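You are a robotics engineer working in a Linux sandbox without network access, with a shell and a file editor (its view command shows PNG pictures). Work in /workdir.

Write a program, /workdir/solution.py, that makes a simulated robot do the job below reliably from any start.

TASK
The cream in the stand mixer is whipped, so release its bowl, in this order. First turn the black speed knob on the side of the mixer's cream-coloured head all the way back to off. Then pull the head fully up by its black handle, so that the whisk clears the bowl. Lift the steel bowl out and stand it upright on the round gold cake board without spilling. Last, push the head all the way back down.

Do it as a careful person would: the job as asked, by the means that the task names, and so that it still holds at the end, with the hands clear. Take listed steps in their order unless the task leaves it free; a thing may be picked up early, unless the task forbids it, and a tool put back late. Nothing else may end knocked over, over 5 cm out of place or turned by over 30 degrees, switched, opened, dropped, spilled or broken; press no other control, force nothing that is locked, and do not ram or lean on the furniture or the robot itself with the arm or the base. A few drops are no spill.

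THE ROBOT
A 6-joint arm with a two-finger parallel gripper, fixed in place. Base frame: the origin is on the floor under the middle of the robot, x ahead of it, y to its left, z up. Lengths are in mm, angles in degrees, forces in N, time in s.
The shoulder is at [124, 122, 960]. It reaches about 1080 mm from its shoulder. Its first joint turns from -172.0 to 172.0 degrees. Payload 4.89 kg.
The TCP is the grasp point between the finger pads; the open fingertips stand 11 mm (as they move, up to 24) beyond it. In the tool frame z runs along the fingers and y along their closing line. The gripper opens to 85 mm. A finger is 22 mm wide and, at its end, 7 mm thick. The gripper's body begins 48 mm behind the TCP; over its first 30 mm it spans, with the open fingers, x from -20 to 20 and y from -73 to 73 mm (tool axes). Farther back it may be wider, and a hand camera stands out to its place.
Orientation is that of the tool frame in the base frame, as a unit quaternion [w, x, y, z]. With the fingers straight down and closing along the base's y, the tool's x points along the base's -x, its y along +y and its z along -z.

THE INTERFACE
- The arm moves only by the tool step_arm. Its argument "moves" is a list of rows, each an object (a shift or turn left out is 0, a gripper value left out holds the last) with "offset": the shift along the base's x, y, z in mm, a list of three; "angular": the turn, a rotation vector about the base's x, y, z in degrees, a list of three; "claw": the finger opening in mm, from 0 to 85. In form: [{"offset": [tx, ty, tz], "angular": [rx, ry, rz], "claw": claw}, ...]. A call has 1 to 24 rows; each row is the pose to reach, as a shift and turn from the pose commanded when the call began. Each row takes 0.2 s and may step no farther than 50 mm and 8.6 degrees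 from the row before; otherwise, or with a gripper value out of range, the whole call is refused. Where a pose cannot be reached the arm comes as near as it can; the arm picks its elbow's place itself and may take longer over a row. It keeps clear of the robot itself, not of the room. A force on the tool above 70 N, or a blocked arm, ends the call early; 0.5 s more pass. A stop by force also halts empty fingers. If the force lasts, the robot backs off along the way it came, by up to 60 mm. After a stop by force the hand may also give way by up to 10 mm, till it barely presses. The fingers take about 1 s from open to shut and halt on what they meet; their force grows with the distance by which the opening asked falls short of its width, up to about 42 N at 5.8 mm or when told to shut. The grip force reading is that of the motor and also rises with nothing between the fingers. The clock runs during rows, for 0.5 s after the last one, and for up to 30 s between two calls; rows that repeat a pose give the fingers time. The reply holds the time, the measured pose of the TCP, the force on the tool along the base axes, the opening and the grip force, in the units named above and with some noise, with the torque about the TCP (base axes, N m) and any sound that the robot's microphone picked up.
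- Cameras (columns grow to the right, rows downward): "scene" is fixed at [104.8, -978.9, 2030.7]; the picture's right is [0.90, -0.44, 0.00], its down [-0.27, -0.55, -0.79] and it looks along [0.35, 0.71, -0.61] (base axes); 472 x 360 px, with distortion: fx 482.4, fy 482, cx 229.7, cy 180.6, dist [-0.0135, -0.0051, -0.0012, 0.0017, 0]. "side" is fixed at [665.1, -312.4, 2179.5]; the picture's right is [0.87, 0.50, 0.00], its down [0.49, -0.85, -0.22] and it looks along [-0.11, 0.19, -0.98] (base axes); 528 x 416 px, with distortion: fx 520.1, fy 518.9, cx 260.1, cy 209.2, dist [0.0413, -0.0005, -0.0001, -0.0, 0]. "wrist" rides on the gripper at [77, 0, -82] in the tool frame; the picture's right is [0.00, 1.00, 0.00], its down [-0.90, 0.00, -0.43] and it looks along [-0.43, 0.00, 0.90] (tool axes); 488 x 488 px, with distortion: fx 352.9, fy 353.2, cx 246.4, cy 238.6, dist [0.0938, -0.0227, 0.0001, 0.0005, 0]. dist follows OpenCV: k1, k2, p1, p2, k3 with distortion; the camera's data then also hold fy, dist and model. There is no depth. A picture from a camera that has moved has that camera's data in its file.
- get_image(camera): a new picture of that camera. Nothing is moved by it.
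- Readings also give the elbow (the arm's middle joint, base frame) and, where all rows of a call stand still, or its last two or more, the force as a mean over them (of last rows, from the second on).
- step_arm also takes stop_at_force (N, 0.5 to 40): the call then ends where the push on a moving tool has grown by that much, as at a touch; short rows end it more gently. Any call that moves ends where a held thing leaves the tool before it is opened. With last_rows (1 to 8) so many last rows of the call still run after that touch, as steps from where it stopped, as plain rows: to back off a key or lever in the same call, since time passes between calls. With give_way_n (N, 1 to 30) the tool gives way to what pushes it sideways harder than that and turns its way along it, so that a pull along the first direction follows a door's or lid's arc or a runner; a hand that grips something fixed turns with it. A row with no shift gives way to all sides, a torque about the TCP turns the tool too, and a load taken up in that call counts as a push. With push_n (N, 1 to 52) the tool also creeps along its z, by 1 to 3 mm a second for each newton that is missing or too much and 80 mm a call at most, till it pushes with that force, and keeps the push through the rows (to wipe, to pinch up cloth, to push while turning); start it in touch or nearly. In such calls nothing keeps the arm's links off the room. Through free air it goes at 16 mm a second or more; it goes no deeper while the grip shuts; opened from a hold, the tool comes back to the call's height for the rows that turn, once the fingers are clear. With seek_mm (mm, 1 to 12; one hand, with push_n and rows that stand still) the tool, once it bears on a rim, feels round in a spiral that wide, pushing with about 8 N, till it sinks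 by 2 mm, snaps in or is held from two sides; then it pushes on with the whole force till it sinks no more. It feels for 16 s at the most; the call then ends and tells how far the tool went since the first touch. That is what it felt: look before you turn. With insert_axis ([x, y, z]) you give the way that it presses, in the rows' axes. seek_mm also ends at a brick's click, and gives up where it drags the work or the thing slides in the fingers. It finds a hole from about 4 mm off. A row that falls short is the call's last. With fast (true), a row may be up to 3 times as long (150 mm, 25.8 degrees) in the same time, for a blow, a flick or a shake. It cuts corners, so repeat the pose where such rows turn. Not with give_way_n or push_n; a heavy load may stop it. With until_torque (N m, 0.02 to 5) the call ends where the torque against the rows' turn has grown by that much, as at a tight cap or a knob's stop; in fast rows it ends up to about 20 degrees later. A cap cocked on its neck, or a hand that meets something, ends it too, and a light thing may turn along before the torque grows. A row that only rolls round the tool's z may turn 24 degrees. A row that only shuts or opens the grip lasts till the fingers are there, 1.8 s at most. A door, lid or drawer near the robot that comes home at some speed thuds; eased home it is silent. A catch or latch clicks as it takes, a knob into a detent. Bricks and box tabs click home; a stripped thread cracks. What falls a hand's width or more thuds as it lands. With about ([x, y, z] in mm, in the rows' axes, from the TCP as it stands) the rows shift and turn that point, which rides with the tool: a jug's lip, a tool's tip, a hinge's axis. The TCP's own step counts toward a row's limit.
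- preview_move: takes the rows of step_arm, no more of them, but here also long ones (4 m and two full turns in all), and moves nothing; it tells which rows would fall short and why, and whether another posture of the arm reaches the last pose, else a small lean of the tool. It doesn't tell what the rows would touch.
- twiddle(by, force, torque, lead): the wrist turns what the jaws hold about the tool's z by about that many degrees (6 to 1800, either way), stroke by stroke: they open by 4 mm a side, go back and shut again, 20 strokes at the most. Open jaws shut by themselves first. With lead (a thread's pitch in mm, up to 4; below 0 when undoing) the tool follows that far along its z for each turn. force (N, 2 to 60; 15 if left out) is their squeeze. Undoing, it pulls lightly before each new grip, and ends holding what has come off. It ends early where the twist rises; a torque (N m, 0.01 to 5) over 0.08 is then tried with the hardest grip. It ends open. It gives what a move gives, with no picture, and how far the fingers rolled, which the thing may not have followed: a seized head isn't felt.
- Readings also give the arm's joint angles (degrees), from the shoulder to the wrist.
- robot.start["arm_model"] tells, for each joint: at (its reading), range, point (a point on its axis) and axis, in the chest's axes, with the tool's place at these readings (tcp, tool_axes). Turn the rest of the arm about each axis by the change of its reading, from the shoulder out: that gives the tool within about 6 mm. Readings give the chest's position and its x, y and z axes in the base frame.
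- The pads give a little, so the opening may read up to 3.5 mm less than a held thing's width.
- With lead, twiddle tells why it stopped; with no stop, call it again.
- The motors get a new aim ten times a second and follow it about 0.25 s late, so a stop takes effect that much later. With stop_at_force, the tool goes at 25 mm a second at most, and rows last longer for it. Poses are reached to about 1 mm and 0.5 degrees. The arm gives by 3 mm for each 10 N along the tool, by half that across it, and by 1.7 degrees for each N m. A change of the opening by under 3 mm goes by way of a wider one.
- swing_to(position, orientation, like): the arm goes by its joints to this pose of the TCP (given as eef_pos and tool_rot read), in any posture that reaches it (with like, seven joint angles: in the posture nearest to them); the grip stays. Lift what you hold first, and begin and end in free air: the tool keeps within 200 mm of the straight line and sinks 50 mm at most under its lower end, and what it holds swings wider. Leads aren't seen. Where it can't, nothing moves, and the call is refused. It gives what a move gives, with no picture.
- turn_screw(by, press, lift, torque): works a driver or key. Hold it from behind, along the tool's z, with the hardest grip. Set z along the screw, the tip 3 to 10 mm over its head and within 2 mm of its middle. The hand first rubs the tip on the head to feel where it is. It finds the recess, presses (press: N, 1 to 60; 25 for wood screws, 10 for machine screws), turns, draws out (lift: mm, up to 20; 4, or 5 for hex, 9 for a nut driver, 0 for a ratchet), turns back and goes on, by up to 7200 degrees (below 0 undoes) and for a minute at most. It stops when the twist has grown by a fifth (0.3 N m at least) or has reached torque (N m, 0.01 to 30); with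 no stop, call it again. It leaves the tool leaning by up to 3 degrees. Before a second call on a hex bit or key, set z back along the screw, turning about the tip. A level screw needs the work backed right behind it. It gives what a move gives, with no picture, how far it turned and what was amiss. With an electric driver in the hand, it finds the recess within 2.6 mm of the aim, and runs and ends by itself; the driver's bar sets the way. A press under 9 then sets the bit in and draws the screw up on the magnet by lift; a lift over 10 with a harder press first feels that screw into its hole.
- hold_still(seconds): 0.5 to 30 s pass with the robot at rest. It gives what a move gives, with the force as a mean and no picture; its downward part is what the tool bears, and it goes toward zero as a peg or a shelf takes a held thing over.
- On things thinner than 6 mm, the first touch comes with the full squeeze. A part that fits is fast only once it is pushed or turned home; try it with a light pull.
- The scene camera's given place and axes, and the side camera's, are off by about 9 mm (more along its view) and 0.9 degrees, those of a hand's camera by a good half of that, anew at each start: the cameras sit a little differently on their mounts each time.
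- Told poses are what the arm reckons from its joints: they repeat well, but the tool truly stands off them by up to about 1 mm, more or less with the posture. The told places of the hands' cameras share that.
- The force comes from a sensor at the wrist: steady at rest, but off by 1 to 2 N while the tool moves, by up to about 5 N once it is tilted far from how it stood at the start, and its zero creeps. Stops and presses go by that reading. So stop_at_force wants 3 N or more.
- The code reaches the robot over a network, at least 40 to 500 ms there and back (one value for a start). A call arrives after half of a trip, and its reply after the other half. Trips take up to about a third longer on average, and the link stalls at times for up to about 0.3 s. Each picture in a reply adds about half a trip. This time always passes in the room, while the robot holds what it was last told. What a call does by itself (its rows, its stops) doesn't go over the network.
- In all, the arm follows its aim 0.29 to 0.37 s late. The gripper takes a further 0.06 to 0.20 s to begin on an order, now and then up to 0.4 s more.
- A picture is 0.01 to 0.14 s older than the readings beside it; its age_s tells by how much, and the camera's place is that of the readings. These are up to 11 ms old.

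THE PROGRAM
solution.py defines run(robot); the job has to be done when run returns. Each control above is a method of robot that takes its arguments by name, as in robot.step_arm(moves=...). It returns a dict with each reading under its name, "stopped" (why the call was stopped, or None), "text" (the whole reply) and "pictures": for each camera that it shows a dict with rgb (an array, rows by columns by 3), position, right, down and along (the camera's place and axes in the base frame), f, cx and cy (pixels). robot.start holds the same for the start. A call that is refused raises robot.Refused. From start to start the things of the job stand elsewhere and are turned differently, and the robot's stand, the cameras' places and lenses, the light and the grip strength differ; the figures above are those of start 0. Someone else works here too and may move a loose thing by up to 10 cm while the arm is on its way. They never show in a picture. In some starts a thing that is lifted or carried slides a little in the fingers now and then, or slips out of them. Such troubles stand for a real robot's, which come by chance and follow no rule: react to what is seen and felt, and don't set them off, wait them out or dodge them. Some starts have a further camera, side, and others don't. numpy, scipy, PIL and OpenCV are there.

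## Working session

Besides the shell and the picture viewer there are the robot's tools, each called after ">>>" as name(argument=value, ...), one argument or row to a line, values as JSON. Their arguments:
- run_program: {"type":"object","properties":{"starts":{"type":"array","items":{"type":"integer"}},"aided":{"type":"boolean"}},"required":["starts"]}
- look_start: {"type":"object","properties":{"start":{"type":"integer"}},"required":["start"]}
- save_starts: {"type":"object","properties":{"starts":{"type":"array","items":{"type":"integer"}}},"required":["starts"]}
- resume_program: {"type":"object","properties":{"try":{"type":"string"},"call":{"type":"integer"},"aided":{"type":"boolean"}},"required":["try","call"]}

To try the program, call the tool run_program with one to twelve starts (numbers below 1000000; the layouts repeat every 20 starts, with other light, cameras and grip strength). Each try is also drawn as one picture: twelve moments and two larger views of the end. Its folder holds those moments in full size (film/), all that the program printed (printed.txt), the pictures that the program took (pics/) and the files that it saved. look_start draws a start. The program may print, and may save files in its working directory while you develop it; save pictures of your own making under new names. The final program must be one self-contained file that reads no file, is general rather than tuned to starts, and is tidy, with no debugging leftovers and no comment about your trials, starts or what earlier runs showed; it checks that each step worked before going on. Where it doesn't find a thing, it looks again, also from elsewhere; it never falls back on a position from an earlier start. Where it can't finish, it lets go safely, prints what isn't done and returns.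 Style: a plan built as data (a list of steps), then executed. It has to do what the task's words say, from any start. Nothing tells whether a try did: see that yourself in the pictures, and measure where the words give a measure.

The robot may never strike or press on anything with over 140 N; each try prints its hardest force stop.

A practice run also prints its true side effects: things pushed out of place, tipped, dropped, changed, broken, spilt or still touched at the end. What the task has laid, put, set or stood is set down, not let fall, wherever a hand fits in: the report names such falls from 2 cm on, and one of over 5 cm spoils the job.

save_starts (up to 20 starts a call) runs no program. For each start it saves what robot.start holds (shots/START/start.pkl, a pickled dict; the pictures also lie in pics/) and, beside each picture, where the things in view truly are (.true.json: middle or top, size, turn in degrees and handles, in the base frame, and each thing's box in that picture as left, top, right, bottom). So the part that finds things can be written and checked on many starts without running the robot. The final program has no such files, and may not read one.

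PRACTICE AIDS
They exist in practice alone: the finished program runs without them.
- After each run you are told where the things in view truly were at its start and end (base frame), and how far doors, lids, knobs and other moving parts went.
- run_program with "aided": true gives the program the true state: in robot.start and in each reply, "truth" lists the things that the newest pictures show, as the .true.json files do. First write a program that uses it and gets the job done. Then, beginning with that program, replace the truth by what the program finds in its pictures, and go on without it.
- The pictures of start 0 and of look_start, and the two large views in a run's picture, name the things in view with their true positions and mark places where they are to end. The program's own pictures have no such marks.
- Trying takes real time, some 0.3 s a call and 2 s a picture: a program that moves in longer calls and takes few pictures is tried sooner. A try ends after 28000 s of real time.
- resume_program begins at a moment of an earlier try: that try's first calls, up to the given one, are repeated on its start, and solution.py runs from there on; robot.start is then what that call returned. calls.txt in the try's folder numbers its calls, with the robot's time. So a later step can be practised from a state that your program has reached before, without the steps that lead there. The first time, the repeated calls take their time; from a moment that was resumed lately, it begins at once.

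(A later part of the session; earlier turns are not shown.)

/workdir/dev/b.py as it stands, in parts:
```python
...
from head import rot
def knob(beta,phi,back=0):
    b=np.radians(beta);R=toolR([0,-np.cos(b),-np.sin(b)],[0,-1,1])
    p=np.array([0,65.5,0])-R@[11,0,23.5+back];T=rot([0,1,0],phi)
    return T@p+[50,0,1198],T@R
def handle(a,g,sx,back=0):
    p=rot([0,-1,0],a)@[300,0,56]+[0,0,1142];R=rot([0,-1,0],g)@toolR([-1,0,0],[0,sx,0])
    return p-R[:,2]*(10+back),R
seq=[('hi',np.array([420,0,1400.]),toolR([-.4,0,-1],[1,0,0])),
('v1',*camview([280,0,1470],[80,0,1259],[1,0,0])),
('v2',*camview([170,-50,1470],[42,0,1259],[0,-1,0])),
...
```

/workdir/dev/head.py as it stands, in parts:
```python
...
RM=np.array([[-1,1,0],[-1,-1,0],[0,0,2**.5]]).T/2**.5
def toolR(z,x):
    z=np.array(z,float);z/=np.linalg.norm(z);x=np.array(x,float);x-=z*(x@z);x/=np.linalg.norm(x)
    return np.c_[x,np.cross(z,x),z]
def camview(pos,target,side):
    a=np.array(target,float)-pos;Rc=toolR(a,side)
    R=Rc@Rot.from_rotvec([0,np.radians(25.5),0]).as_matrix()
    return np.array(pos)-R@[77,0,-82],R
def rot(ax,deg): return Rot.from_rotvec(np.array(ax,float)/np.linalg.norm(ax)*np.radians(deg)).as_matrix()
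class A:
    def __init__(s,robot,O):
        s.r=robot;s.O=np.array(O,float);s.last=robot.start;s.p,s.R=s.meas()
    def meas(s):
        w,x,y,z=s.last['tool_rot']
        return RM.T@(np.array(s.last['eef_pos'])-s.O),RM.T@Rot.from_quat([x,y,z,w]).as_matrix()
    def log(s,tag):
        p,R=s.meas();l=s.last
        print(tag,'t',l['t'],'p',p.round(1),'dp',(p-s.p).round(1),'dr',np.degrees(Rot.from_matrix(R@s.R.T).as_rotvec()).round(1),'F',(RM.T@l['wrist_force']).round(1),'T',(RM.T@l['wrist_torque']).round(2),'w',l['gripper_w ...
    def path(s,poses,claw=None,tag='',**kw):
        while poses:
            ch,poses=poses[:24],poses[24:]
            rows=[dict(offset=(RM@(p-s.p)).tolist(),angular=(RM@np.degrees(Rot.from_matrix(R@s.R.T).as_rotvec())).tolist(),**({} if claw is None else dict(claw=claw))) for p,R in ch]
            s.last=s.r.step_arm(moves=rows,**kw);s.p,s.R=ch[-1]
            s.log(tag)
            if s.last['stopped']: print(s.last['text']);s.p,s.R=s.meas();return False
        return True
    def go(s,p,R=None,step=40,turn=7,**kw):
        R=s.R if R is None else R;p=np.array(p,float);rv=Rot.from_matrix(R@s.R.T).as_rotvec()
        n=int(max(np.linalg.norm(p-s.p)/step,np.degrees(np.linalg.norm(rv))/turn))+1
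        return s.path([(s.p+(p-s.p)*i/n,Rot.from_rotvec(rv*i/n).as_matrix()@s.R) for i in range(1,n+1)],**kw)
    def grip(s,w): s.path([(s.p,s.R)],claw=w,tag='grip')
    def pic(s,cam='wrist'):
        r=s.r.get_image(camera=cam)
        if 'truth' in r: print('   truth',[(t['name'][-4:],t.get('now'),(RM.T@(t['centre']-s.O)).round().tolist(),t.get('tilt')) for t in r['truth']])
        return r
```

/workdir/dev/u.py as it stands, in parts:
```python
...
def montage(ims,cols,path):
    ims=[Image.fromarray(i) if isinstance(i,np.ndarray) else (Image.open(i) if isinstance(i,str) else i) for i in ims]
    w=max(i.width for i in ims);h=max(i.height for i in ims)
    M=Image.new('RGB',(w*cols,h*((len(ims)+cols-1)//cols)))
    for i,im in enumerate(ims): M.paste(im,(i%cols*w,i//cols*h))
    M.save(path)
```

```bash
cd /workdir; python3 - <<'E'
s=open('dev/head.py').read()
s=s.replace("""            if s.last['stopped']: print""","""            extra=[x for x in s.last['text'].split('\\n') if x.split(':')[0] not in ('t','eef_pos','tool_rot','wrist_force','wrist_torque','gripper_width','grip_force','joint angles','elbow','chest position','chest axes',"joints allow a turn about the tool's z of")]
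            if extra: print('      >>',extra)
            if 'truth' in s.last and s.tr: print('      ',[(t['name'][-4:],t.get('now') if 'now' in t else ((RM.T@(t['centre']-s.O)).round().tolist(),t.get('tilt'),t.get('yaw'))) for t in s.last['truth'] if t['name'][-4:] in s.tr])
            if s.last['stopped'] or any('reach' in x for x in extra): s.p,s.R=s.meas();return False
            if 0: print""").replace("class A:\n","np.set_printoptions(suppress=True)\nclass A:\n    tr=()\n")
s+='''
def knob(beta,phi,back=0):
    b=np.radians(beta);R=toolR([0,-np.cos(b),-np.sin(b)],[0,-1,1])
    p=np.array([0,65.5+back,0])-R@[11,0,23.5];T=rot([0,1,0],phi)
    return T@p+[50,0,1198],T@R
def handle(a,g,sx=-1,back=0):
    p=rot([0,-1,0],a)@[300,0,56]+[0,0,1142];R=rot([0,-1,0],g)@toolR([-1,0,0],[0,sx,0])
    return p-R[:,2]*(10+back),R
'''
open('dev/head.py','w').write(s)
E
cp dev/head.py solution.py; cat >> solution.py <<'E'
def run(robot):
    a=A(robot,[681,-356,0]);a.tr=('dial','head')
    a.go([420,0,1400.],toolR([-.4,0,-1],[1,0,0]))
    a.go([200,130,1360.],knob(42,0)[1])
    a.go(*knob(42,-8,45),claw=55);a.pic()
    a.go(*knob(42,-8),stop_at_force=8);a.pic()
    a.grip(28)
    for phi in (-4,0,4,8,14,20,25,28,30,32,34,36,38):
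        a.path([knob(42,phi)],tag=f'phi{phi}',until_torque=0.4)
        if a.last['stopped']:break
    a.pic()
    a.grip(55);a.go(*knob(42,phi,45));a.pic();a.pic('scene')
    a.go([250,170,1320.],knob(42,20)[1])
    a.go([380,60,1290.],toolR([-1,-.2,-.8],[0,-1,0]))
    a.go(*handle(0,20,back=45),claw=45);a.pic()
    a.go(*handle(0,20),stop_at_force=8);a.pic()
    a.grip(0)
    for an in (1,2,3,5,10,15,20,25,30,35,40,44,46,48,49,50,50.5,51):
        a.path([handle(an,20+an*.5)],tag=f'head{an}')
        if a.last['stopped'] or np.linalg.norm(a.last['wrist_force'])>45:break
    a.pic();a.grip(45);a.go(*handle(an,20+an*.5,back=45));a.pic();a.pic('scene');a.pic('side')
E
```

```text
(no output)
```

>>> run_program(
  starts=[10],
  aided=true,
)

```text
start 10: the program ran to its end; ended at 71 s after 56 calls; force stops 0; side effects: none; picture: runs/003_start10/film.png
truly, at the start (base frame, mm): stand mixer speed dial middle [594.0, -372.0, 1198.0], turned to 40.0 degrees (shut 0.0, open 120.0); stand mixer head middle [593.0, -268.0, 1196.0], turned to -0.0 degrees (shut 0.0, open 50.0); mixer bowl middle [523.0, -224.0, 1026.0], turned -135.0 degrees; cake board middle [672.0, 18.0, 911.0], turned 47.0 degrees
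truly, at the end (base frame, mm): stand mixer speed dial middle [637.0, -415.0, 1216.0], turned to 0.0 degrees (shut 0.0, open 120.0); stand mixer head middle [654.0, -328.0, 1272.0], turned to 50.0 degrees (shut 0.0, open 50.0); mixer bowl middle [523.0, -224.0, 1026.0], turned -135.0 degrees; cake board middle [672.0, 18.0, 911.0], turned 47.0 degrees; stand mixer beater middle [533.0, -208.0, 1234.0], turned to 7316.0 degrees (shut 0.0, open 180.0); lid middle [932.0, -168.0, 1459.0], turned -135.0 degrees; strawberry jam jar middle [932.0, -168.0, 1411.0], turned -135.0 degrees
truly, parts that move: stand mixer speed dial turns from 0 (shut) to 120 (open) degrees: 40 at the start, -0 to 40 on the way, 0 at the end; stand mixer head turns from 0 (shut) to 50 (open) degrees: -0 at the start, -0 to 50 on the way, 50 at the end; stand mixer beater turns from 0 (shut) to 180 (open) degrees: 3348.6 at the start, 3348.6 to 7316 on the way, 7316 at the end; microwave door turns from 0 (shut) to 100 (open) degrees: 0 at the start, 0 to 0 on the way, 0 at the end
 115.  96.  96.] None {}
       [('dial', 0.0), ('head', 49.0)]
head50 t 63.3 p [ 158.1    0.1 1414.3] dp [ 1.1  0.1 -0.6] dr [ 0.2 -0.4 -0.2] F [ 6.  -0.6 -0.2] T [-0.01  0.04 -0.17] w 10.8 27.5 q [-37.  -7.   0.  77. 114.  96.  96.] None {}
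       [('dial', 0.0), ('head', 49.8)]
head50.5 t 64.5 p [ 157.5    0.2 1415. ] dp [ 2.8  0.2 -1.2] dr [ 0.1 -0.3 -0.2] F [10.   0.1 -3.2] T [-0.08  0.08 -0.09] w 10.8 28.0 q [-37.  -7.   0.  77. 114.  96.  96.] None {}
       [('dial', 0.0), ('head', 50.0)]
head51 t 65.6 p [ 156.9    0.2 1415.2] dp [ 4.6  0.2 -2.3] dr [ 0.2 -0.6  0. ] F [17.2  0.1 -7.7] T [ 0.11 -0.12 -0.3 ] w 10.8 27.4 q [-37.  -7.   0.  76. 113.  96.  96.] None {}
       [('dial', 0.0), ('head', 50.0)]
   truth [('dial', 0.0, [-11.0, 73.0, 1216.0], None), ('head', 50.0, [39.0, -1.0, 1272.0], None), ('bowl', None, [205.0, 18.0, 1026.0], 0), ('oard', None, [271.0, -258.0, 911.0], 0), ('ater', 7316.0, [209.0, -1.0, 1234.0], None), (' jar', None, [-45.0, -310.0, 1411.0], 0), ('lid', None, [-45.0, -310.0, 1459.0], 0), ('ixer', None, [135.0, -1.0, 1022.0], 0)]
grip t 68.6 p [ 157.3    0.2 1415. ] dp [ 5.   0.2 -2.5] dr [ 0.1 -0.7 -0. ] F [ 0.7 -1.4  0.3] T [ 0.18  0.02 -0.06] w 45.3 0.1 q [-37.  -7.   0.  76. 113.  96.  96.] None {}
      >> ['mean force: [0.31, 1.94, 0.35]']
       [('dial', 0.0), ('head', 50.0)]
 t 69.9 p [ 184.4   -0.4 1449.7] dp [ 0.6 -0.4  0.1] dr [ 0.1 -0.1 -0.1] F [ 1.2 -1.8 -0.1] T [ 0.19  0.12 -0.11] w 45.3 0.0 q [-36.  -8.   0.  72. 108.  96.  96.] None {}
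       [('dial', 0.0), ('head', 50.0)]
   truth [('dial', 0.0, [-11.0, 73.0, 1216.0], None), ('head', 50.0, [39.0, -1.0, 1272.0], None), ('bowl', None, [205.0, 18.0, 1026.0], 0), ('oard', None, [271.0, -258.0, 911.0], 0), ('ater', 7316.0, [209.0, -0.0, 1234.0], None), ('lid', None, [-45.0, -310.0, 1459.0], 0), (' jar', None, [-45.0, -310.0, 1411.0], 0)]
   truth [('dial', 0.0, [-11.0, 73.0, 1216.0], None), ('head', 50.0, [39.0, -1.0, 1272.0], None), ('bowl', None, [205.0, 18.0, 1026.0], 0), ('oard', None, [271.0, -258.0, 911.0], 0), ('ater', 7316.0, [209.0, -0.0, 1234.0], None), ('lid', None, [-45.0, -310.0, 1459.0], 0), (' jar', None, [-45.0, -310.0, 1411.0], 0)]
   truth [('dial', 0.0, [-11.0, 73.0, 1216.0], None), ('head', 50.0, [39.0, -1.0, 1272.0], None), ('bowl', None, [205.0, 18.0, 1026.0], 0), ('oard', None, [271.0, -258.0, 911.0], 0), ('ater', 7316.0, [209.0, -0.0, 1234.0], None), ('lid', None, [-45.0, -310.0, 1459.0], 0), (' jar', None, [-45.0, -310.0, 1411.0], 0)]
```

```bash
cd /workdir; d=$(ls -d runs/* | tail -1); grep -v '   truth' $d/printed.txt | sed -e 's/ q \[[^]]*\]//; s/None {}//; s/  */ /g' | cut -c1-200
```

```text
 t 2.4 p [ 420.2 0.6 1400.7] dp [0.2 0.6 0.7] dr [-0.1 0. -0. ] F [ 0.3 -0.8 0.3] T [ 0.15 0.02 -0.02] w 85.2 0.1 
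 [('dial', 40.0), ('head', -0.0)]
 t 6.5 p [ 200.4 130.2 1359.7] dp [ 0.4 0.2 -0.3] dr [-0.1 -0.1 0.1] F [ 1.3 1.9 -1.1] T [-0.27 0.18 -0.15] w 85.2 0.0 
 [('dial', 40.0), ('head', -0.0)]
 t 8.9 p [ 48.8 135.5 1205.4] dp [-0.2 0.2 -0.1] dr [-0. 0. -0.1] F [ 1.6 1.8 -0.8] T [-0.25 0.16 -0.2 ] w 55.2 0.1 
 [('dial', 40.0), ('head', -0.0)]
 t 12.0 p [ 49.5 90.9 1205.4] dp [ 0.5 0.6 -0.1] dr [ 0. -0.1 -0. ] F [ 0.7 2.8 -1.6] T [-0.42 0.11 -0.14] w 55.2 0.0 
 [('dial', 40.0), ('head', -0.0)]
grip t 14.8 p [ 49.4 91.1 1205.3] dp [ 0.4 0.8 -0.2] dr [-0.1 -0.1 -0. ] F [ 0.9 2.9 -1.5] T [-0.52 0.11 0.01] w 30.3 8.2 
 >> ['mean force: [-2.44, -1.19, -1.67]']
 [('dial', 39.9), ('head', -0.0)]
phi-4 t 15.9 p [ 49.9 91.1 1205.3] dp [ 0.4 0.8 -0.2] dr [-0. 0.2 0. ] F [ 1.3 2.4 -1.2] T [-0.28 0.16 -0.1 ] w 30.3 7.8 
 [('dial', 35.6), ('head', -0.0)]
phi0 t 17.0 p [ 50.4 90.9 1205.2] dp [ 0.4 0.5 -0.3] dr [-0.2 -0. 0.1] F [ 0.8 2.6 -0.8] T [-0.35 0.08 -0.05] w 30.3 7.9 
 [('dial', 31.9), ('head', -0.0)]
phi4 t 18.1 p [ 50.9 90.9 1205.1] dp [ 0.4 0.6 -0.4] dr [-0.3 0.1 0.2] F [ 2.1 1.8 -0.6] T [-0.25 0.11 -0.03] w 30.3 8.6 
 [('dial', 27.7), ('head', -0.0)]
phi8 t 19.2 p [ 51.5 90.8 1205.1] dp [ 0.4 0.5 -0.4] dr [0.1 0.2 0.1] F [ 1.5 1.2 -1.2] T [-0.23 0.13 -0.07] w 30.3 8.0 
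 [('dial', 23.6), ('head', -0.0)]
phi14 t 20.4 p [ 52.2 90.8 1204.9] dp [ 0.4 0.5 -0.4] dr [-0.1 0.1 0.3] F [ 0.4 1.8 -1.3] T [-0.3 0.16 -0.02] w 30.3 8.0 
 [('dial', 17.7), ('head', -0.0)]
phi20 t 21.8 p [ 52.9 90.9 1204.8] dp [ 0.3 0.6 -0.3] dr [-0.1 0. 0.1] F [ 1.5 2.2 -1.4] T [-0.36 0.22 -0.06] w 30.3 8.3 
 [('dial', 11.8), ('head', -0.0)]
phi25 t 22.9 p [ 53.5 90.9 1204.5] dp [ 0.3 0.6 -0.3] dr [-0.3 -0.2 0.2] F [ 1.6 0.9 -0.9] T [-0.24 0.21 -0.09] w 30.3 8.0 
 [('dial', 6.9), ('head', -0.0)]
phi28 t 24.0 p [ 53.9 90.9 1204.4] dp [ 0.3 0.6 -0.3] dr [0.2 0.1 0. ] F [ 1.8 1.4 -1.4] T [-0.28 0.24 -0.12] w 30.3 8.1 
 [('dial', 3.6), ('head', -0.0)]
phi30 t 25.1 p [ 54. 90.9 1204.3] dp [ 0.2 0.6 -0.2] dr [0.2 0.1 0. ] F [ 1.6 1.3 -1.6] T [-0.24 0.25 -0.05] w 30.3 8.4 None {'heard': 'click'}
 >> ['heard: click']
 [('dial', 1.7), ('head', -0.0)]
phi32 t 26.2 p [ 54.2 91. 1204.1] dp [ 0.2 0.7 -0.3] dr [ 0.1 -0. -0. ] F [ 1.1 1.3 -0.8] T [-0.21 0.14 -0.09] w 30.3 8.0 
 [('dial', -0.0), ('head', -0.0)]
phi34 t 27.3 p [ 54.4 91. 1203.9] dp [ 0.2 0.7 -0.4] dr [ 0. -0.3 0. ] F [ 0.4 1.4 -1.3] T [-0.17 0.07 -0.03] w 30.3 7.9 
 [('dial', -0.0), ('head', -0.0)]
phi36 t 28.5 p [ 54.7 90.9 1203.8] dp [ 0.2 0.5 -0.3] dr [ 0.1 -0.5 0.1] F [ 0.9 1.6 -1.4] T [-0.25 0.1 -0.08] w 30.3 8.1 
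 [('dial', -0.0), ('head', -0.0)]
phi38 t 29.6 p [ 54.7 90.9 1203.5] dp [ 0. 0.5 -0.4] dr [ 0. -0.4 -0. ] F [ 1.6 1.3 -1.5] T [-0.23 0.1 -0.09] w 30.9 8.9 
 [('dial', -0.0), ('head', -0.0)]
grip t 31.5 p [ 55.7 90.9 1204.3] dp [1.1 0.6 0.4] dr [-0.1 0.2 -0. ] F [ 1.5 0.9 -0.7] T [-0.13 0.18 -0.05] w 55.5 0.0 
 >> ['mean force: [-1.75, 0.47, -1.01]']
 [('dial', -0.0), ('head', -0.0)]
 t 32.9 p [ 54.8 136.1 1204.4] dp [0.2 0.8 0.5] dr [-0.1 0.2 -0. ] F [ 1.5 0.8 -1.7] T [-0.22 0.25 -0.07] w 55.5 0.1 
 [('dial', -0.0), ('head', -0.0)]
 t 35.9 p [ 244.7 169.4 1316.3] dp [-5.3 -0.6 -3.7] dr [-0.2 0.7 -0.5] F [ 2. 1.4 -1.1] T [-0.23 0.25 -0.13] w 55.5 0.0 
 >> ["out of reach, approached as far as the arm can: row 6 (row 6: the arm would meet the robot's body; short by 7.0 mm and 1.0 degrees)"]
 [('dial', -0.0), ('head', -0.0)]
 t 37.0 p [ 244.3 169.1 1316.5] dp [-135.7 109.1 26.5] dr [-32.4 -29.5 23. ] F [ 1.5 1.2 -1. ] T [-0.18 0.21 -0.1 ] w 55.5 0.1 
 >> ["out of reach, approached as far as the arm can: row 1 (row 1: the arm would meet the robot's body; short by 22.0 mm and 6.0 degrees)"]
 [('dial', -0.0), ('head', -0.0)]
 t 39.9 p [ 352.1 0.4 1217.1] dp [0.5 0.4 0.3] dr [ 0.4 -0.3 0.2] F [ 2. -0.8 0.3] T [0.05 0.06 0.03] w 45.6 0.1 
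 [('dial', -0.0), ('head', -0.0)]
 t 43.0 p [ 309.6 0.1 1201.2] dp [ 0.2 0.1 -0.2] dr [ 0.5 -0.3 0.1] F [ 2.3 -1.3 -0.3] T [ 0.08 0.12 -0.04] w 45.6 0.0 
 [('dial', -0.0), ('head', -0.0)]
grip t 45.3 p [ 309.6 0.2 1201.2] dp [ 0.2 0.2 -0.2] dr [ 0.5 -0.3 0.1] F [ 2.3 -1.3 0.1] T [ 0.1 0.01 -0.06] w 10.8 28.3 
 >> ['mean force: [-0.46, 2.3, -0.15]']
 [('dial', 0.0), ('head', -0.0)]
head1 t 46.4 p [ 308.9 0.1 1203.4] dp [ 0.5 0.1 -3.3] dr [ 0.5 -0.6 0.1] F [ 3.7 -1.1 -7. ] T [0.35 0.01 0. ] w 10.8 27.2 
 [('dial', 0.0), ('head', 0.5)]
head2 t 47.6 p [ 308.2 0.1 1207.8] dp [ 1. 0.1 -4.2] dr [ 0.6 -0.8 0.2] F [ 7.1 0.5 -9.9] T [ 0.09 -0.09 -0.05] w 10.8 28.6 
 [('dial', 0.0), ('head', 1.3)]
head3 t 48.7 p [ 306.7 0.2 1214.1] dp [ 0.7 0.2 -3.2] dr [ 0.5 -1.1 0.2] F [ 5.8 -0.6 -8.7] T [ 0.25 -0.16 -0.04] w 10.8 28.1 
 [('dial', -0.0), ('head', 2.4)]
head5 t 49.9 p [ 304.3 0.3 1224.2] dp [ 1.1 0.3 -3.6] dr [ 0.6 -0.5 0.2] F [ 4.5 -0. -7.8] T [ 0.04 -0.16 0.05] w 10.8 27.4 
 [('dial', 0.0), ('head', 4.4)]
head10 t 51.0 p [ 295.6 -0.1 1251.7] dp [ 0.9 -0.1 -1.8] dr [ 0.5 -0.7 0.1] F [ 5.6 0.2 -6.3] T [ 0.08 -0.04 0.03] w 10.8 27.6 
 [('dial', -0.0), ('head', 9.7)]
head15 t 52.1 p [ 285.2 -0.2 1276.2] dp [ 1. -0.2 -2.2] dr [ 0.4 -0.8 0.1] F [ 5.9 0.8 -5.2] T [ 0.19 -0.11 0. ] w 10.8 28.1 
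 [('dial', -0.0), ('head', 14.6)]
head20 t 53.2 p [ 272.4 0.1 1300.9] dp [ 1. 0.1 -1.3] dr [ 0.5 -0.6 0.1] F [ 6.7 -1.2 -5.3] T [ 0.13 -0.07 -0.11] w 10.8 28.0 
 [('dial', -0.0), ('head', 19.7)]
head25 t 54.3 p [ 258. 0.1 1323.2] dp [ 1.3 0.1 -1.7] dr [ 0.5 -0.8 -0.1] F [ 7.3 0.6 -4.9] T [ 0.06 -0.06 -0.07] w 10.8 27.6 
 [('dial', 0.0), ('head', 24.7)]
head30 t 55.4 p [ 241.1 0.1 1345.4] dp [ 1.1 0.1 -0.8] dr [ 0.5 -0.8 -0.2] F [ 5.7 -0.5 -4.7] T [ 0.08 0.03 -0.04] w 10.8 27.5 
 [('dial', -0.0), ('head', 29.8)]
head35 t 56.5 p [ 222.8 -0.1 1365.2] dp [ 1.3 -0.1 -0.8] dr [ 0.4 -0.7 -0.2] F [ 6.1 -0.8 -3.7] T [ 0.11 -0.12 -0.11] w 10.8 27.8 
 [('dial', -0.0), ('head', 34.8)]
head40 t 57.6 p [ 203.1 0.1 1383.4] dp [ 1.6 0.1 -0.8] dr [ 0. -0.6 0.1] F [ 6.6 0.3 -3.6] T [ 0.11 -0.01 -0.08] w 10.8 27.4 
 [('dial', -0.0), ('head', 39.7)]
head44 t 58.8 p [ 186.1 0. 1396.1] dp [ 1.8 0. -1.3] dr [-0. -0.6 -0. ] F [ 6.7 -0.5 -2.7] T [ 0.1 -0.08 -0.09] w 10.8 27.5 
 [('dial', 0.0), ('head', 43.7)]
head46 t 59.9 p [ 176.9 0.1 1402.9] dp [ 1.5 0.1 -0.6] dr [ 0.1 -0.4 -0.1] F [ 5.7 -0.8 -1.9] T [ 0.21 -0.05 -0.16] w 10.8 27.9 
 [('dial', -0.0), ('head', 45.8)]
head48 t 61.0 p [ 167. -0.1 1409.5] dp [ 0.7 -0.1 0.1] dr [ 0.1 -0.5 -0.1] F [ 3.2 -0.9 -0.9] T [ 0.18 -0.03 -0.07] w 10.8 27.2 
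 [('dial', 0.0), ('head', 48.0)]
head49 t 62.2 p [ 162.2 0.3 1411.8] dp [ 0.5 0.3 -0.4] dr [-0. -0.3 -0. ] F [ 2.8 -0.6 0.5] T [-0.13 0.13 0. ] w 10.8 27.5 
 [('dial', 0.0), ('head', 49.0)]
head50 t 63.3 p [ 158.1 0.1 1414.3] dp [ 1.1 0.1 -0.6] dr [ 0.2 -0.4 -0.2] F [ 6. -0.6 -0.2] T [-0.01 0.04 -0.17] w 10.8 27.5 
 [('dial', 0.0), ('head', 49.8)]
head50.5 t 64.5 p [ 157.5 0.2 1415. ] dp [ 2.8 0.2 -1.2] dr [ 0.1 -0.3 -0.2] F [10. 0.1 -3.2] T [-0.08 0.08 -0.09] w 10.8 28.0 
 [('dial', 0.0), ('head', 50.0)]
head51 t 65.6 p [ 156.9 0.2 1415.2] dp [ 4.6 0.2 -2.3] dr [ 0.2 -0.6 0. ] F [17.2 0.1 -7.7] T [ 0.11 -0.12 -0.3 ] w 10.8 27.4 
 [('dial', 0.0), ('head', 50.0)]
grip t 68.6 p [ 157.3 0.2 1415. ] dp [ 5. 0.2 -2.5] dr [ 0.1 -0.7 -0. ] F [ 0.7 -1.4 0.3] T [ 0.18 0.02 -0.06] w 45.3 0.1 
 >> ['mean force: [0.31, 1.94, 0.35]']
 [('dial', 0.0), ('head', 50.0)]
 t 69.9 p [ 184.4 -0.4 1449.7] dp [ 0.6 -0.4 0.1] dr [ 0.1 -0.1 -0.1] F [ 1.2 -1.8 -0.1] T [ 0.19 0.12 -0.11] w 45.3 0.0 
 [('dial', 0.0), ('head', 50.0)]
```

```bash
cd /workdir; ls runs; grep -B1 "out of reach" runs/003_start10/printed.txt | cut -c1-260; tail -8 runs/003_start10/calls.txt; cd dev; python3 -c "
from u import *
f=sorted(glob.glob('../runs/003_start10/pics/*.png'))[3:];print([x.split('/')[-1] for x in f])
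montage([f[i] for i in (1,3,4,6,8,9,10,7)],4,'../pics/o.png')"
```

```text
002_start10
003_start10
 t 35.9 p [ 244.7  169.4 1316.3] dp [-5.3 -0.6 -3.7] dr [-0.2  0.7 -0.5] F [ 2.   1.4 -1.1] T [-0.23  0.25 -0.13] w 55.5 0.0 q [-86.  -8.   0.  79.  44.  44.  29.] None {}
      >> ["out of reach, approached as far as the arm can: row 6 (row 6: the arm would meet the robot's body; short by 7.0 mm and 1.0 degrees)"]
--
 t 37.0 p [ 244.3  169.1 1316.5] dp [-135.7  109.1   26.5] dr [-32.4 -29.5  23. ] F [ 1.5  1.2 -1. ] T [-0.18  0.21 -0.1 ] w 55.5 0.1 q [-86.  -8.   0.  78.  44.  44.  28.] None {}
      >> ["out of reach, approached as far as the arm can: row 1 (row 1: the arm would meet the robot's body; short by 22.0 mm and 6.0 degrees)"]
49 64.5 s step_arm
50 65.6 s step_arm
51 65.9 s get_image
52 68.6 s step_arm
53 69.9 s step_arm
54 70.2 s get_image
55 70.7 s get_image
56 71.1 s get_image
['005_wrist.png', '008_wrist.png', '026_wrist.png', '029_wrist.png', '030_scene.png', '035_wrist.png', '037_wrist.png', '061_wrist.png', '065_wrist.png', '066_scene.png', '067_side.png']
```

View /workdir/pics/o.png

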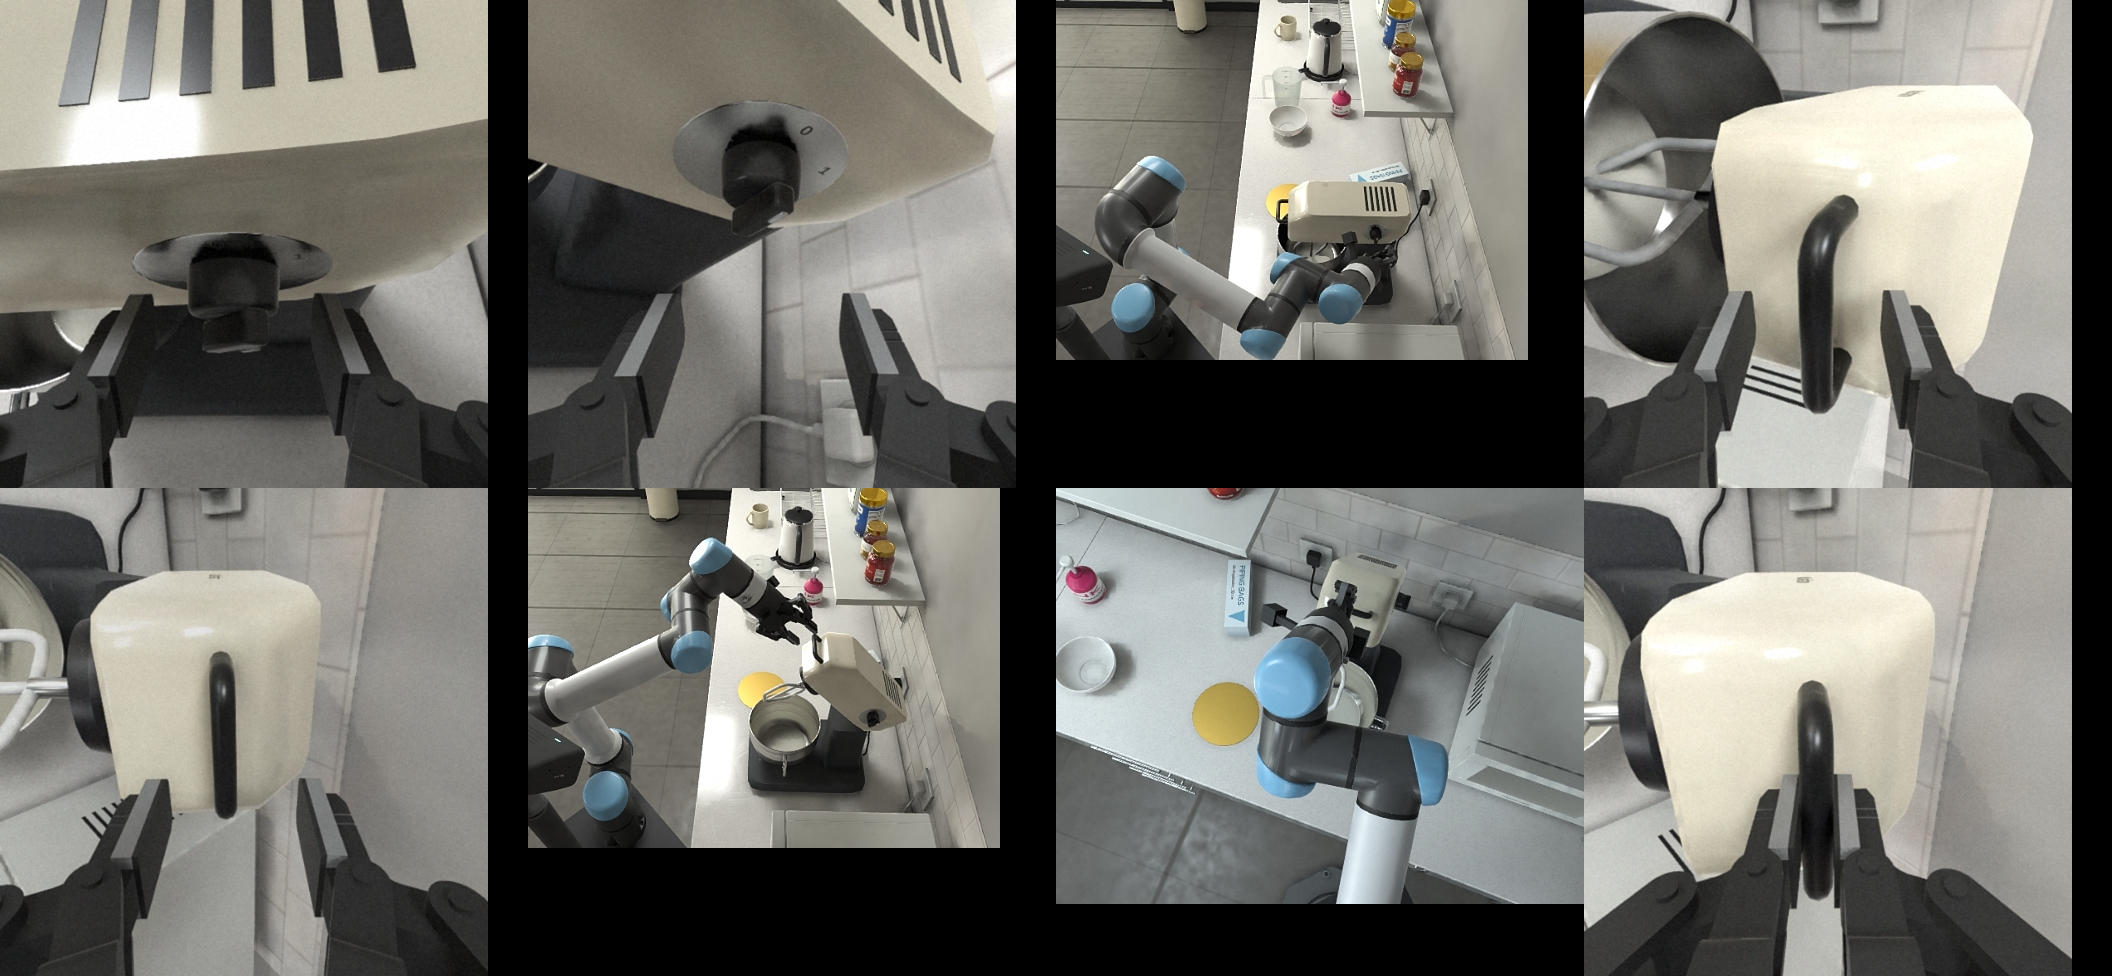

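```bash
cd /workdir; cat >> dev/head.py <<'E'
def rim(c,th,tilt=0,back=0,depth=14):
    T=rot([0,0,1],th+90);R=T@rot([0,1,0],tilt)@toolR([0,0,-1],[1,0,0])
    p=np.array(c)+T@[0,-95.5,-depth]
    return p-R[:,2]*back,R
E
cp dev/head.py solution.py; cat >> solution.py <<'E'
def run(robot):
    a=A(robot,[681,-356,0]);a.tr=('bowl',)
    a.go([330,-60,1400.])
    a.go(*camview([430,-120,1370],[215,0,1150],[1,0,0]));a.pic()
    a.go(*camview([330,-200,1300],[215,0,1150],[1,0,0]));a.pic()
    c=np.array([205,0,1100.])
    a.go(*rim(c,-80,20,70),claw=35);a.pic()
    a.go(*rim(c,-80,20),stop_at_force=6);a.pic()
    a.grip(0);a.pic()
    p=a.p.copy()
    for dz in (2,4,7,10,15,20,25):
        a.go(p+[0,0,dz],tag=f'up{dz}')
    a.pic();a.pic('scene')
    a.last=robot.hold_still(seconds=2);a.log('hold');print(a.last['truth'])
E
```

```text
(no output)
```

>>> resume_program(
  try="003_start10",
  call=56,
  aided=true,
)

```text
start 10: the program ran to its end; ended at 102 s after 21 calls; force stops 0; side effects: mixer bowl is still touched; picture: runs/004_start10/film.png
truly, at the start (base frame, mm): stand mixer speed dial middle [594.0, -372.0, 1198.0], turned to 40.0 degrees (shut 0.0, open 120.0); stand mixer head middle [593.0, -268.0, 1196.0], turned to -0.0 degrees (shut 0.0, open 50.0); mixer bowl middle [523.0, -224.0, 1026.0], turned -135.0 degrees; cake board middle [672.0, 18.0, 911.0], turned 47.0 degrees
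truly, at the end (base frame, mm): stand mixer speed dial middle [637.0, -415.0, 1216.0], turned to 0.0 degrees (shut 0.0, open 120.0); stand mixer head middle [654.0, -328.0, 1272.0], turned to 49.9 degrees (shut 0.0, open 50.0); mixer bowl middle [523.0, -221.0, 1045.0], turned -136.0 degrees; cake board middle [672.0, 18.0, 911.0], turned 47.0 degrees; stand mixer beater middle [533.0, -208.0, 1234.0], turned to 7316.0 degrees (shut 0.0, open 180.0); stand mixer middle [586.0, -260.0, 1022.0], turned -135.0 degrees; stand mixer cord middle [837.0, -345.0, 937.0]; stand mixer plug middle [910.0, -344.0, 1060.0], turned -135.0 degrees; sealed box of piping bags middle [950.0, -136.0, 940.0], turned 155.0 degrees
truly, parts that move: stand mixer speed dial turns from 0 (shut) to 120 (open) degrees: 40 at the start, -0 to 40 on the way, 0 at the end; stand mixer head turns from 0 (shut) to 50 (open) degrees: -0 at the start, -0 to 50 on the way, 49.9 at the end; stand mixer beater turns from 0 (shut) to 180 (open) degrees: 3348.6 at the start, 3348.6 to 7316 on the way, 7316 at the end; microwave door turns from 0 (shut) to 100 (open) degrees: 0 at the start, 0 to 0 on the way, 0 at the end
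l', None, [207.0, 16.0, 1045.0], 3), ('oard', None, [271.0, -258.0, 911.0], 0), ('ater', 7316.0, [209.0, -0.0, 1234.0], None), ('ixer', None, [135.0, -1.0, 1022.0], 0), ('cord', None, [-103.0, -118.0, 937.0], None), ('plug', None, [-153.0, -170.0, 1060.0], 90), ('bags', None, [-35.0, -346.0, 940.0], 0)]
   truth [('dial', 0.0, [-11.0, 73.0, 1216.0], None), ('head', 49.9, [39.0, -1.0, 1272.0], None), ('bowl', None, [207.0, 16.0, 1045.0], 3), ('oard', None, [271.0, -258.0, 911.0], 0), ('ater', 7316.0, [209.0, -0.0, 1234.0], None), ('ixer', None, [135.0, -1.0, 1022.0], 0), ('cord', None, [-103.0, -118.0, 937.0], None), ('plug', None, [-153.0, -170.0, 1060.0], 90), ('bags', None, [-35.0, -346.0, 940.0], 0)]
hold t 101.9 p [ 221.7  -94.7 1110.7] dp [ 0.1 -0.6 -0.3] dr [ 0.1 -0.   0.1] F [ 0.8 -0.9 -7.9] T [-0.66 -0.04 -0.01] w 3.6 25.1 q [-27.  -4.   0. 105. 122.  93.   7.] None {}
[{'name': 'stand mixer speed dial', 'centre': [637.0, -415.0, 1216.0], 'handles': [[638.0, -414.0, 1216.0]], 'moves': 'turns', 'axis': [0.71, 0.71, 0.0], 'pivot': [645.0, -407.0, 1216.0], 'now': 0.0, 'shut_open': [0.0, 120.0]}, {'name': 'stand mixer head', 'centre': [654.0, -328.0, 1272.0], 'handles': [[574.0, -249.0, 1408.0]], 'moves': 'turns', 'axis': [0.71, 0.71, 0.0], 'pivot': [681.0, -356.0, 1142.0], 'now': 49.9, 'shut_open': [0.0, 50.0]}, {'name': 'mixer bowl', 'centre': [523.0, -221.0, 1045.0], 'size': [237.0, 200.0, 150.0], 'yaw': -136.0, 'tilt': 3, 'foot_top_z': [965.0, 1126.0], 'handles': [[443.0, -300.0, 1065.0]]}, {'name': 'cake board', 'centre': [672.0, 18.0, 911.0], 'size': [170.0, 170.0, 3.0], 'yaw': 47.0, 'tilt': 0, 'foot_top_z': [910.0, 913.0]}, {'name': 'stand mixer beater', 'centre': [533.0, -208.0, 1234.0], 'moves': 'turns', 'axis': [0.54, -0.54, 0.64], 'pivot': [564.0, -239.0,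 1271.0], 'now': 7316.0, 'shut_open': [0.0, 180.0]}, {'name': 'stand mixer', 'centre': [586.0, -260.0, 1022.0], 'size': [254.0, 350.0, 224.0], 'yaw': -135.0, 'tilt': 0, 'foot_top_z': [910.0, 1134.0]}, {'name': 'stand mixer cord', 'centre': [837.0, -345.0, 937.0], 'corners': [[711.0, -386.0, 930.0], [906.0, -333.0, 966.0], [903.0, -328.0, 930.0], [711.0, -386.0, 930.0]], 'top_z': 1030.0}, {'name': 'stand mixer plug', 'centre': [910.0, -344.0, 1060.0], 'size': [36.0, 40.0, 43.0], 'yaw': -135.0, 'tilt': 90, 'foot_top_z': [1040.0, 1080.0]}, {'name': 'sealed box of piping bags', 'centre': [950.0, -136.0, 940.0], 'size': [200.0, 60.0, 60.0], 'yaw': 155.0, 'tilt': 0, 'foot_top_z': [910.0, 970.0]}]
```

```bash
cd /workdir; cat > dev/show.sh <<'E'
d=$(ls -d /workdir/runs/* | tail -1); grep -v '   truth' $d/printed.txt | sed -e 's/None {}//; s/  */ /g' | cut -c1-${1:-200}
cd /workdir/dev; python3 -c "
from u import *
f=[x for x in sorted(glob.glob('$d/pics/*.png')) if '/000_' not in x][-8:];print([x.split('/')[-1] for x in f])
montage(f,4,'../pics/o.png')"
E
bash dev/show.sh
```

```text
 t 73.2 p [ 329.8 -60. 1399.3] dp [-0.2 0. -0.7] dr [ 0. 0.1 -0.1] F [ 0.3 -1. 0.7] T [ 0.14 -0.08 0. ] w 45.3 0.0 q [-18. -21. 0. 89. 109. 109. 110.] 
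 [('bowl', ([205.0, 18.0, 1026.0], 0, -135.0))]
 t 77.3 p [ 334. -91.3 1317.7] dp [-0.3 0.4 -0.4] dr [ 0.2 -0.2 0.4] F [-0.6 -0.7 0.7] T [ 0.04 -0.12 0. ] w 45.3 0.1 q [ -8. 1. 0. 67. 63. 122. 34.] 
 [('bowl', ([205.0, 18.0, 1026.0], 0, -135.0))]
 t 79.8 p [ 254. -133.2 1249.3] dp [-0.2 0.3 -0.9] dr [ 0. -0.3 0.1] F [-0.2 0.5 1.3] T [-0.22 -0.06 0.02] w 45.3 0.0 q [ -7. 31. 0. 39. 30. 128. 53.] 
 [('bowl', ([205.0, 18.0, 1026.0], 0, -135.0))]
 t 83.0 p [ 245.2 -89.8 1152.2] dp [0.1 0.1 0.4] dr [0.5 0.1 0.2] F [ 0.8 -0.1 0. ] T [0.06 0.11 0.04] w 35.1 0.0 q [-26. -8. 0. 103. 115. 93. 8.] 
 [('bowl', ([205.0, 18.0, 1026.0], 0, -135.0))]
 t 87.2 p [ 221.7 -93.6 1085.8] dp [ 0.1 0.5 -0.2] dr [0. 0. 0.3] F [ 0.8 -0.3 0.6] T [0.06 0.07 0.04] w 35.1 0.1 q [-27. -3. 0. 108. 126. 93. 7.] 
 [('bowl', ([205.0, 18.0, 1026.0], 0, -135.0))]
grip t 89.7 p [ 221.7 -94.1 1085.8] dp [ 0.1 -0.1 -0.2] dr [-0. 0.1 0.3] F [ 1.3 -2.2 1. ] T [0.02 0.09 0.04] w 3.6 24.1 q [-27. -3. 0. 108. 126. 93. 7.] 
 >> ['mean force: [0.01, 1.67, 0.99]']
 [('bowl', ([205.0, 18.0, 1026.0], 0, -135.0))]
up2 t 91.2 p [ 221.6 -93.2 1087. ] dp [ 0. 0.9 -1. ] dr [-0. 0. 0.2] F [ 1.1 -0.4 -2.3] T [ 0.04 0.08 -0.02] w 3.6 24.8 q [-27. -3. 0. 108. 125. 93. 7.] 
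 [('bowl', ([205.0, 20.0, 1026.0], 1, -135.0))]
up4 t 92.3 p [ 221.3 -93. 1088.6] dp [-0.3 1.1 -1.4] dr [-0.1 -0. 0.2] F [ 0.9 0.9 -3.7] T [ 0.07 0.03 -0.05] w 3.6 24.5 q [-27. -3. 0. 108. 125. 93. 7.] 
 [('bowl', ([204.0, 19.0, 1026.0], 1, -135.0))]
up7 t 93.5 p [ 221.2 -94. 1091.1] dp [-0.4 0. -1.9] dr [-0.4 -0. 0.2] F [ 0.4 0.7 -4.3] T [-0.17 -0.03 -0.01] w 3.6 24.2 q [-27. -3. 0. 108. 125. 92. 7.] 
 [('bowl', ([205.0, 17.0, 1026.0], 2, -135.0))]
up10 t 94.6 p [ 221.5 -94. 1094.1] dp [-0. 0.1 -1.9] dr [-1.1 -0. 0.3] F [ 0.2 0.1 -7.4] T [-0.57 0. 0.04] w 3.6 24.4 q [-28. -3. 0. 108. 125. 91. 7.] 
 [('bowl', ([206.0, 16.0, 1027.0], 4, -135.0))]
up15 t 95.8 p [ 221.4 -94.3 1098.3] dp [-0.2 -0.2 -2.7] dr [-1.4 -0.1 0.2] F [ 0.6 -0.3 -8.1] T [-0.75 -0.1 0.01] w 3.6 24.7 q [-28. -4. 0. 107. 124. 91. 7.] 
 [('bowl', ([206.0, 16.0, 1030.0], 4, -136.0))]
up20 t 97.1 p [ 221.7 -94.7 1105.4] dp [ 0.1 -0.6 -0.6] dr [-0.1 0.2 0.2] F [ 1.1 -1. -8.5] T [-0.69 0.04 -0.01] w 3.6 24.8 q [-27. -4. 0. 106. 123. 93. 7.] 
 [('bowl', ([206.0, 16.0, 1040.0], 3, -136.0))]
up25 t 98.2 p [ 221.7 -94.8 1110.7] dp [ 0.1 -0.8 -0.3] dr [-0. 0. 0.2] F [ 0.6 -0.5 -8.5] T [-0.71 -0.04 -0.01] w 3.6 25.0 q [-27. -4. 0. 105. 122. 93. 7.] 
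 [('bowl', ([207.0, 16.0, 1045.0], 3, -136.0))]
hold t 101.9 p [ 221.7 -94.7 1110.7] dp [ 0.1 -0.6 -0.3] dr [ 0.1 -0. 0.1] F [ 0.8 -0.9 -7.9] T [-0.66 -0.04 -0.01] w 3.6 25.1 q [-27. -4. 0. 105. 122. 93. 7.] 
[{'name': 'stand mixer speed dial', 'centre': [637.0, -415.0, 1216.0], 'handles': [[638.0, -414.0, 1216.0]], 'moves': 'turns', 'axis': [0.71, 0.71, 0.0], 'pivot': [645.0, -407.0, 1216.0], 'now': 0.0, 
['069_side.png', '073_wrist.png', '075_wrist.png', '078_wrist.png', '080_wrist.png', '083_wrist.png', '092_wrist.png', '093_scene.png']
```

View /workdir/pics/o.png

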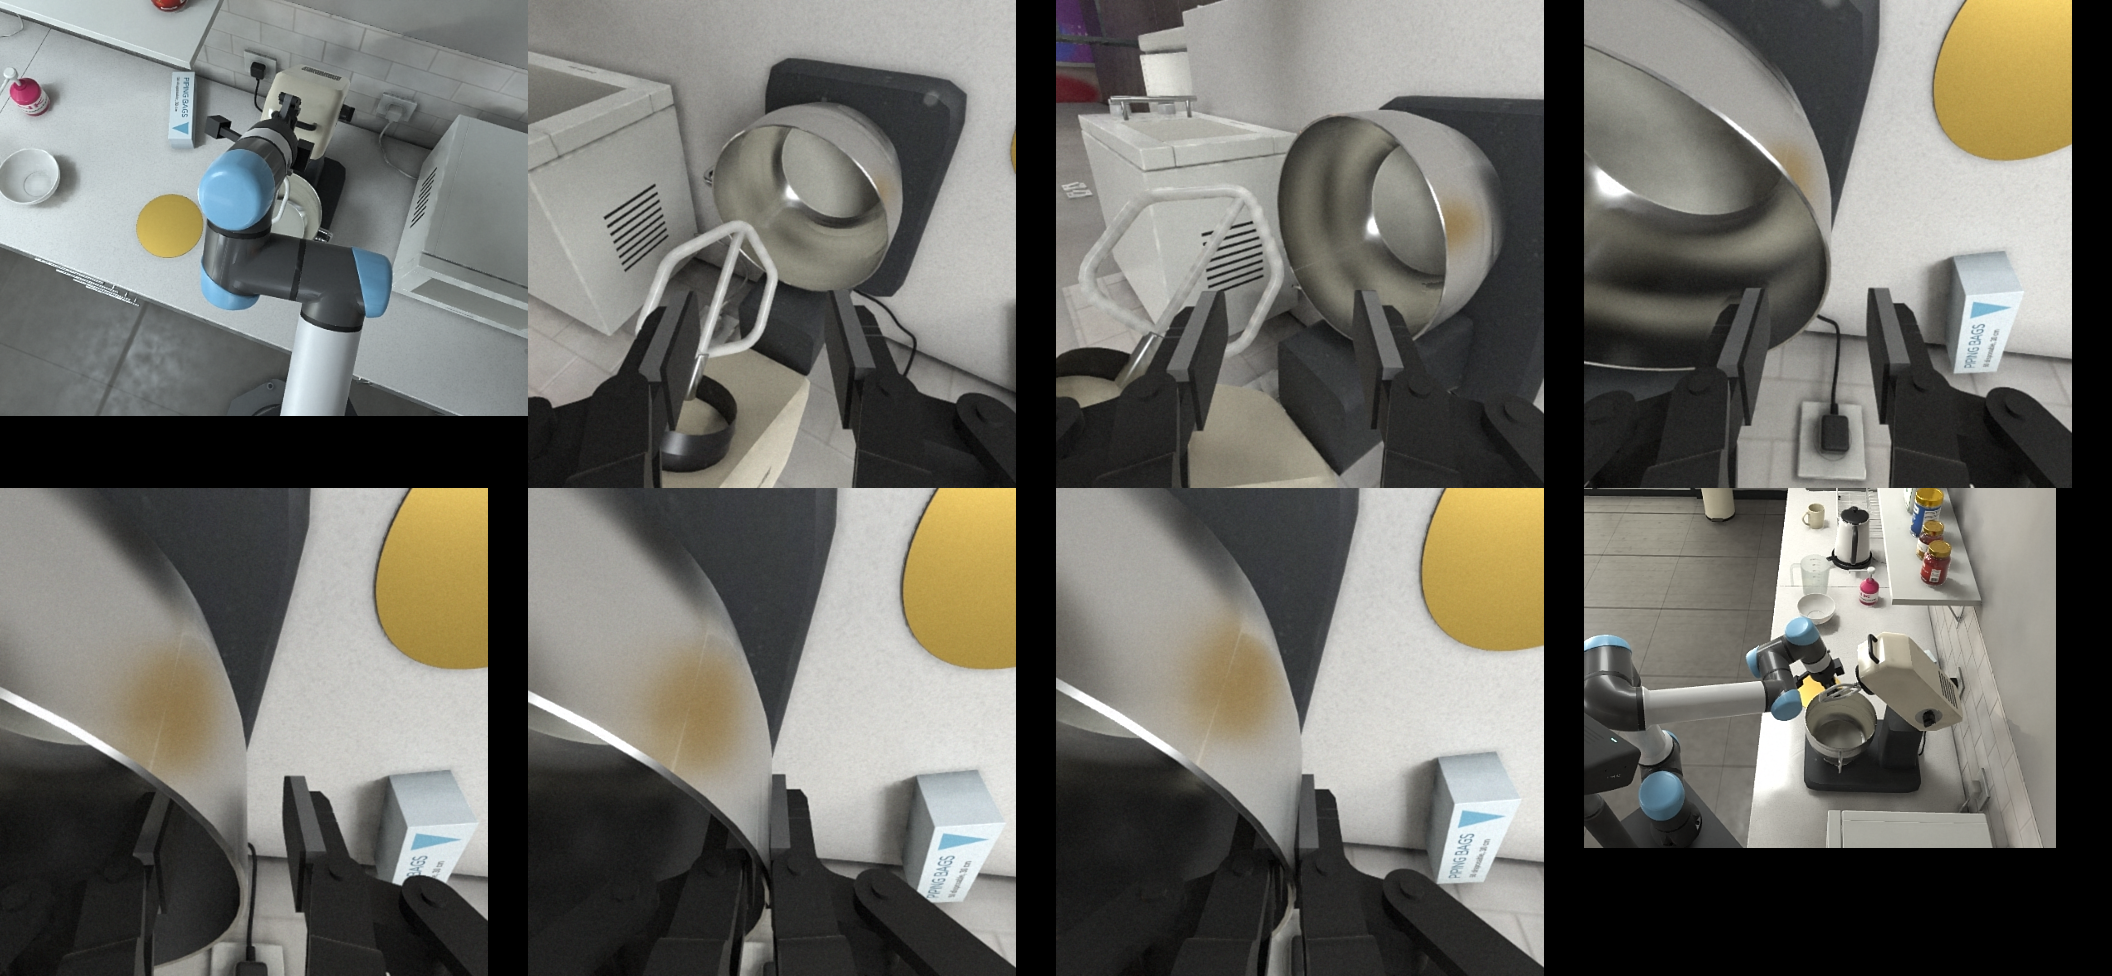

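```bash
cd /workdir; sed -i "s/if 'truth' in r: print/if 0: print/" dev/head.py; cp dev/head.py solution.py; cat >> solution.py <<'E'
def run(robot):
    a=A(robot,[681,-356,0]);a.tr=('bowl',)
    c=np.array([205,0,1130.])
    a.go(*rim(c,-80,20))
    a.go(*rim([298,-65,1130],-80,20),step=12);a.pic()
    a.go(*rim([271,-258,1130],-60,20),step=15);a.pic()
    a.go(*rim([271,-258,1085],-60,20),step=10);a.pic()
    a.go(*rim([271,-258,1055],-60,20),step=1.5,stop_at_force=6);a.pic()
    a.grip(35)
    a.go(a.p-a.R[:,2]*70);a.pic()
    a.go(*camview([440,-260,1330],[271,-258,1000],[1,0,0]),claw=85);a.pic()
    a.go(*camview([420,-100,1200],[205,0,950],[1,0,0]));a.pic()
    a.go(*camview([450,20,1150],[205,0,950],[1,0,0]));a.pic()
E
```

```text
(no output)
```

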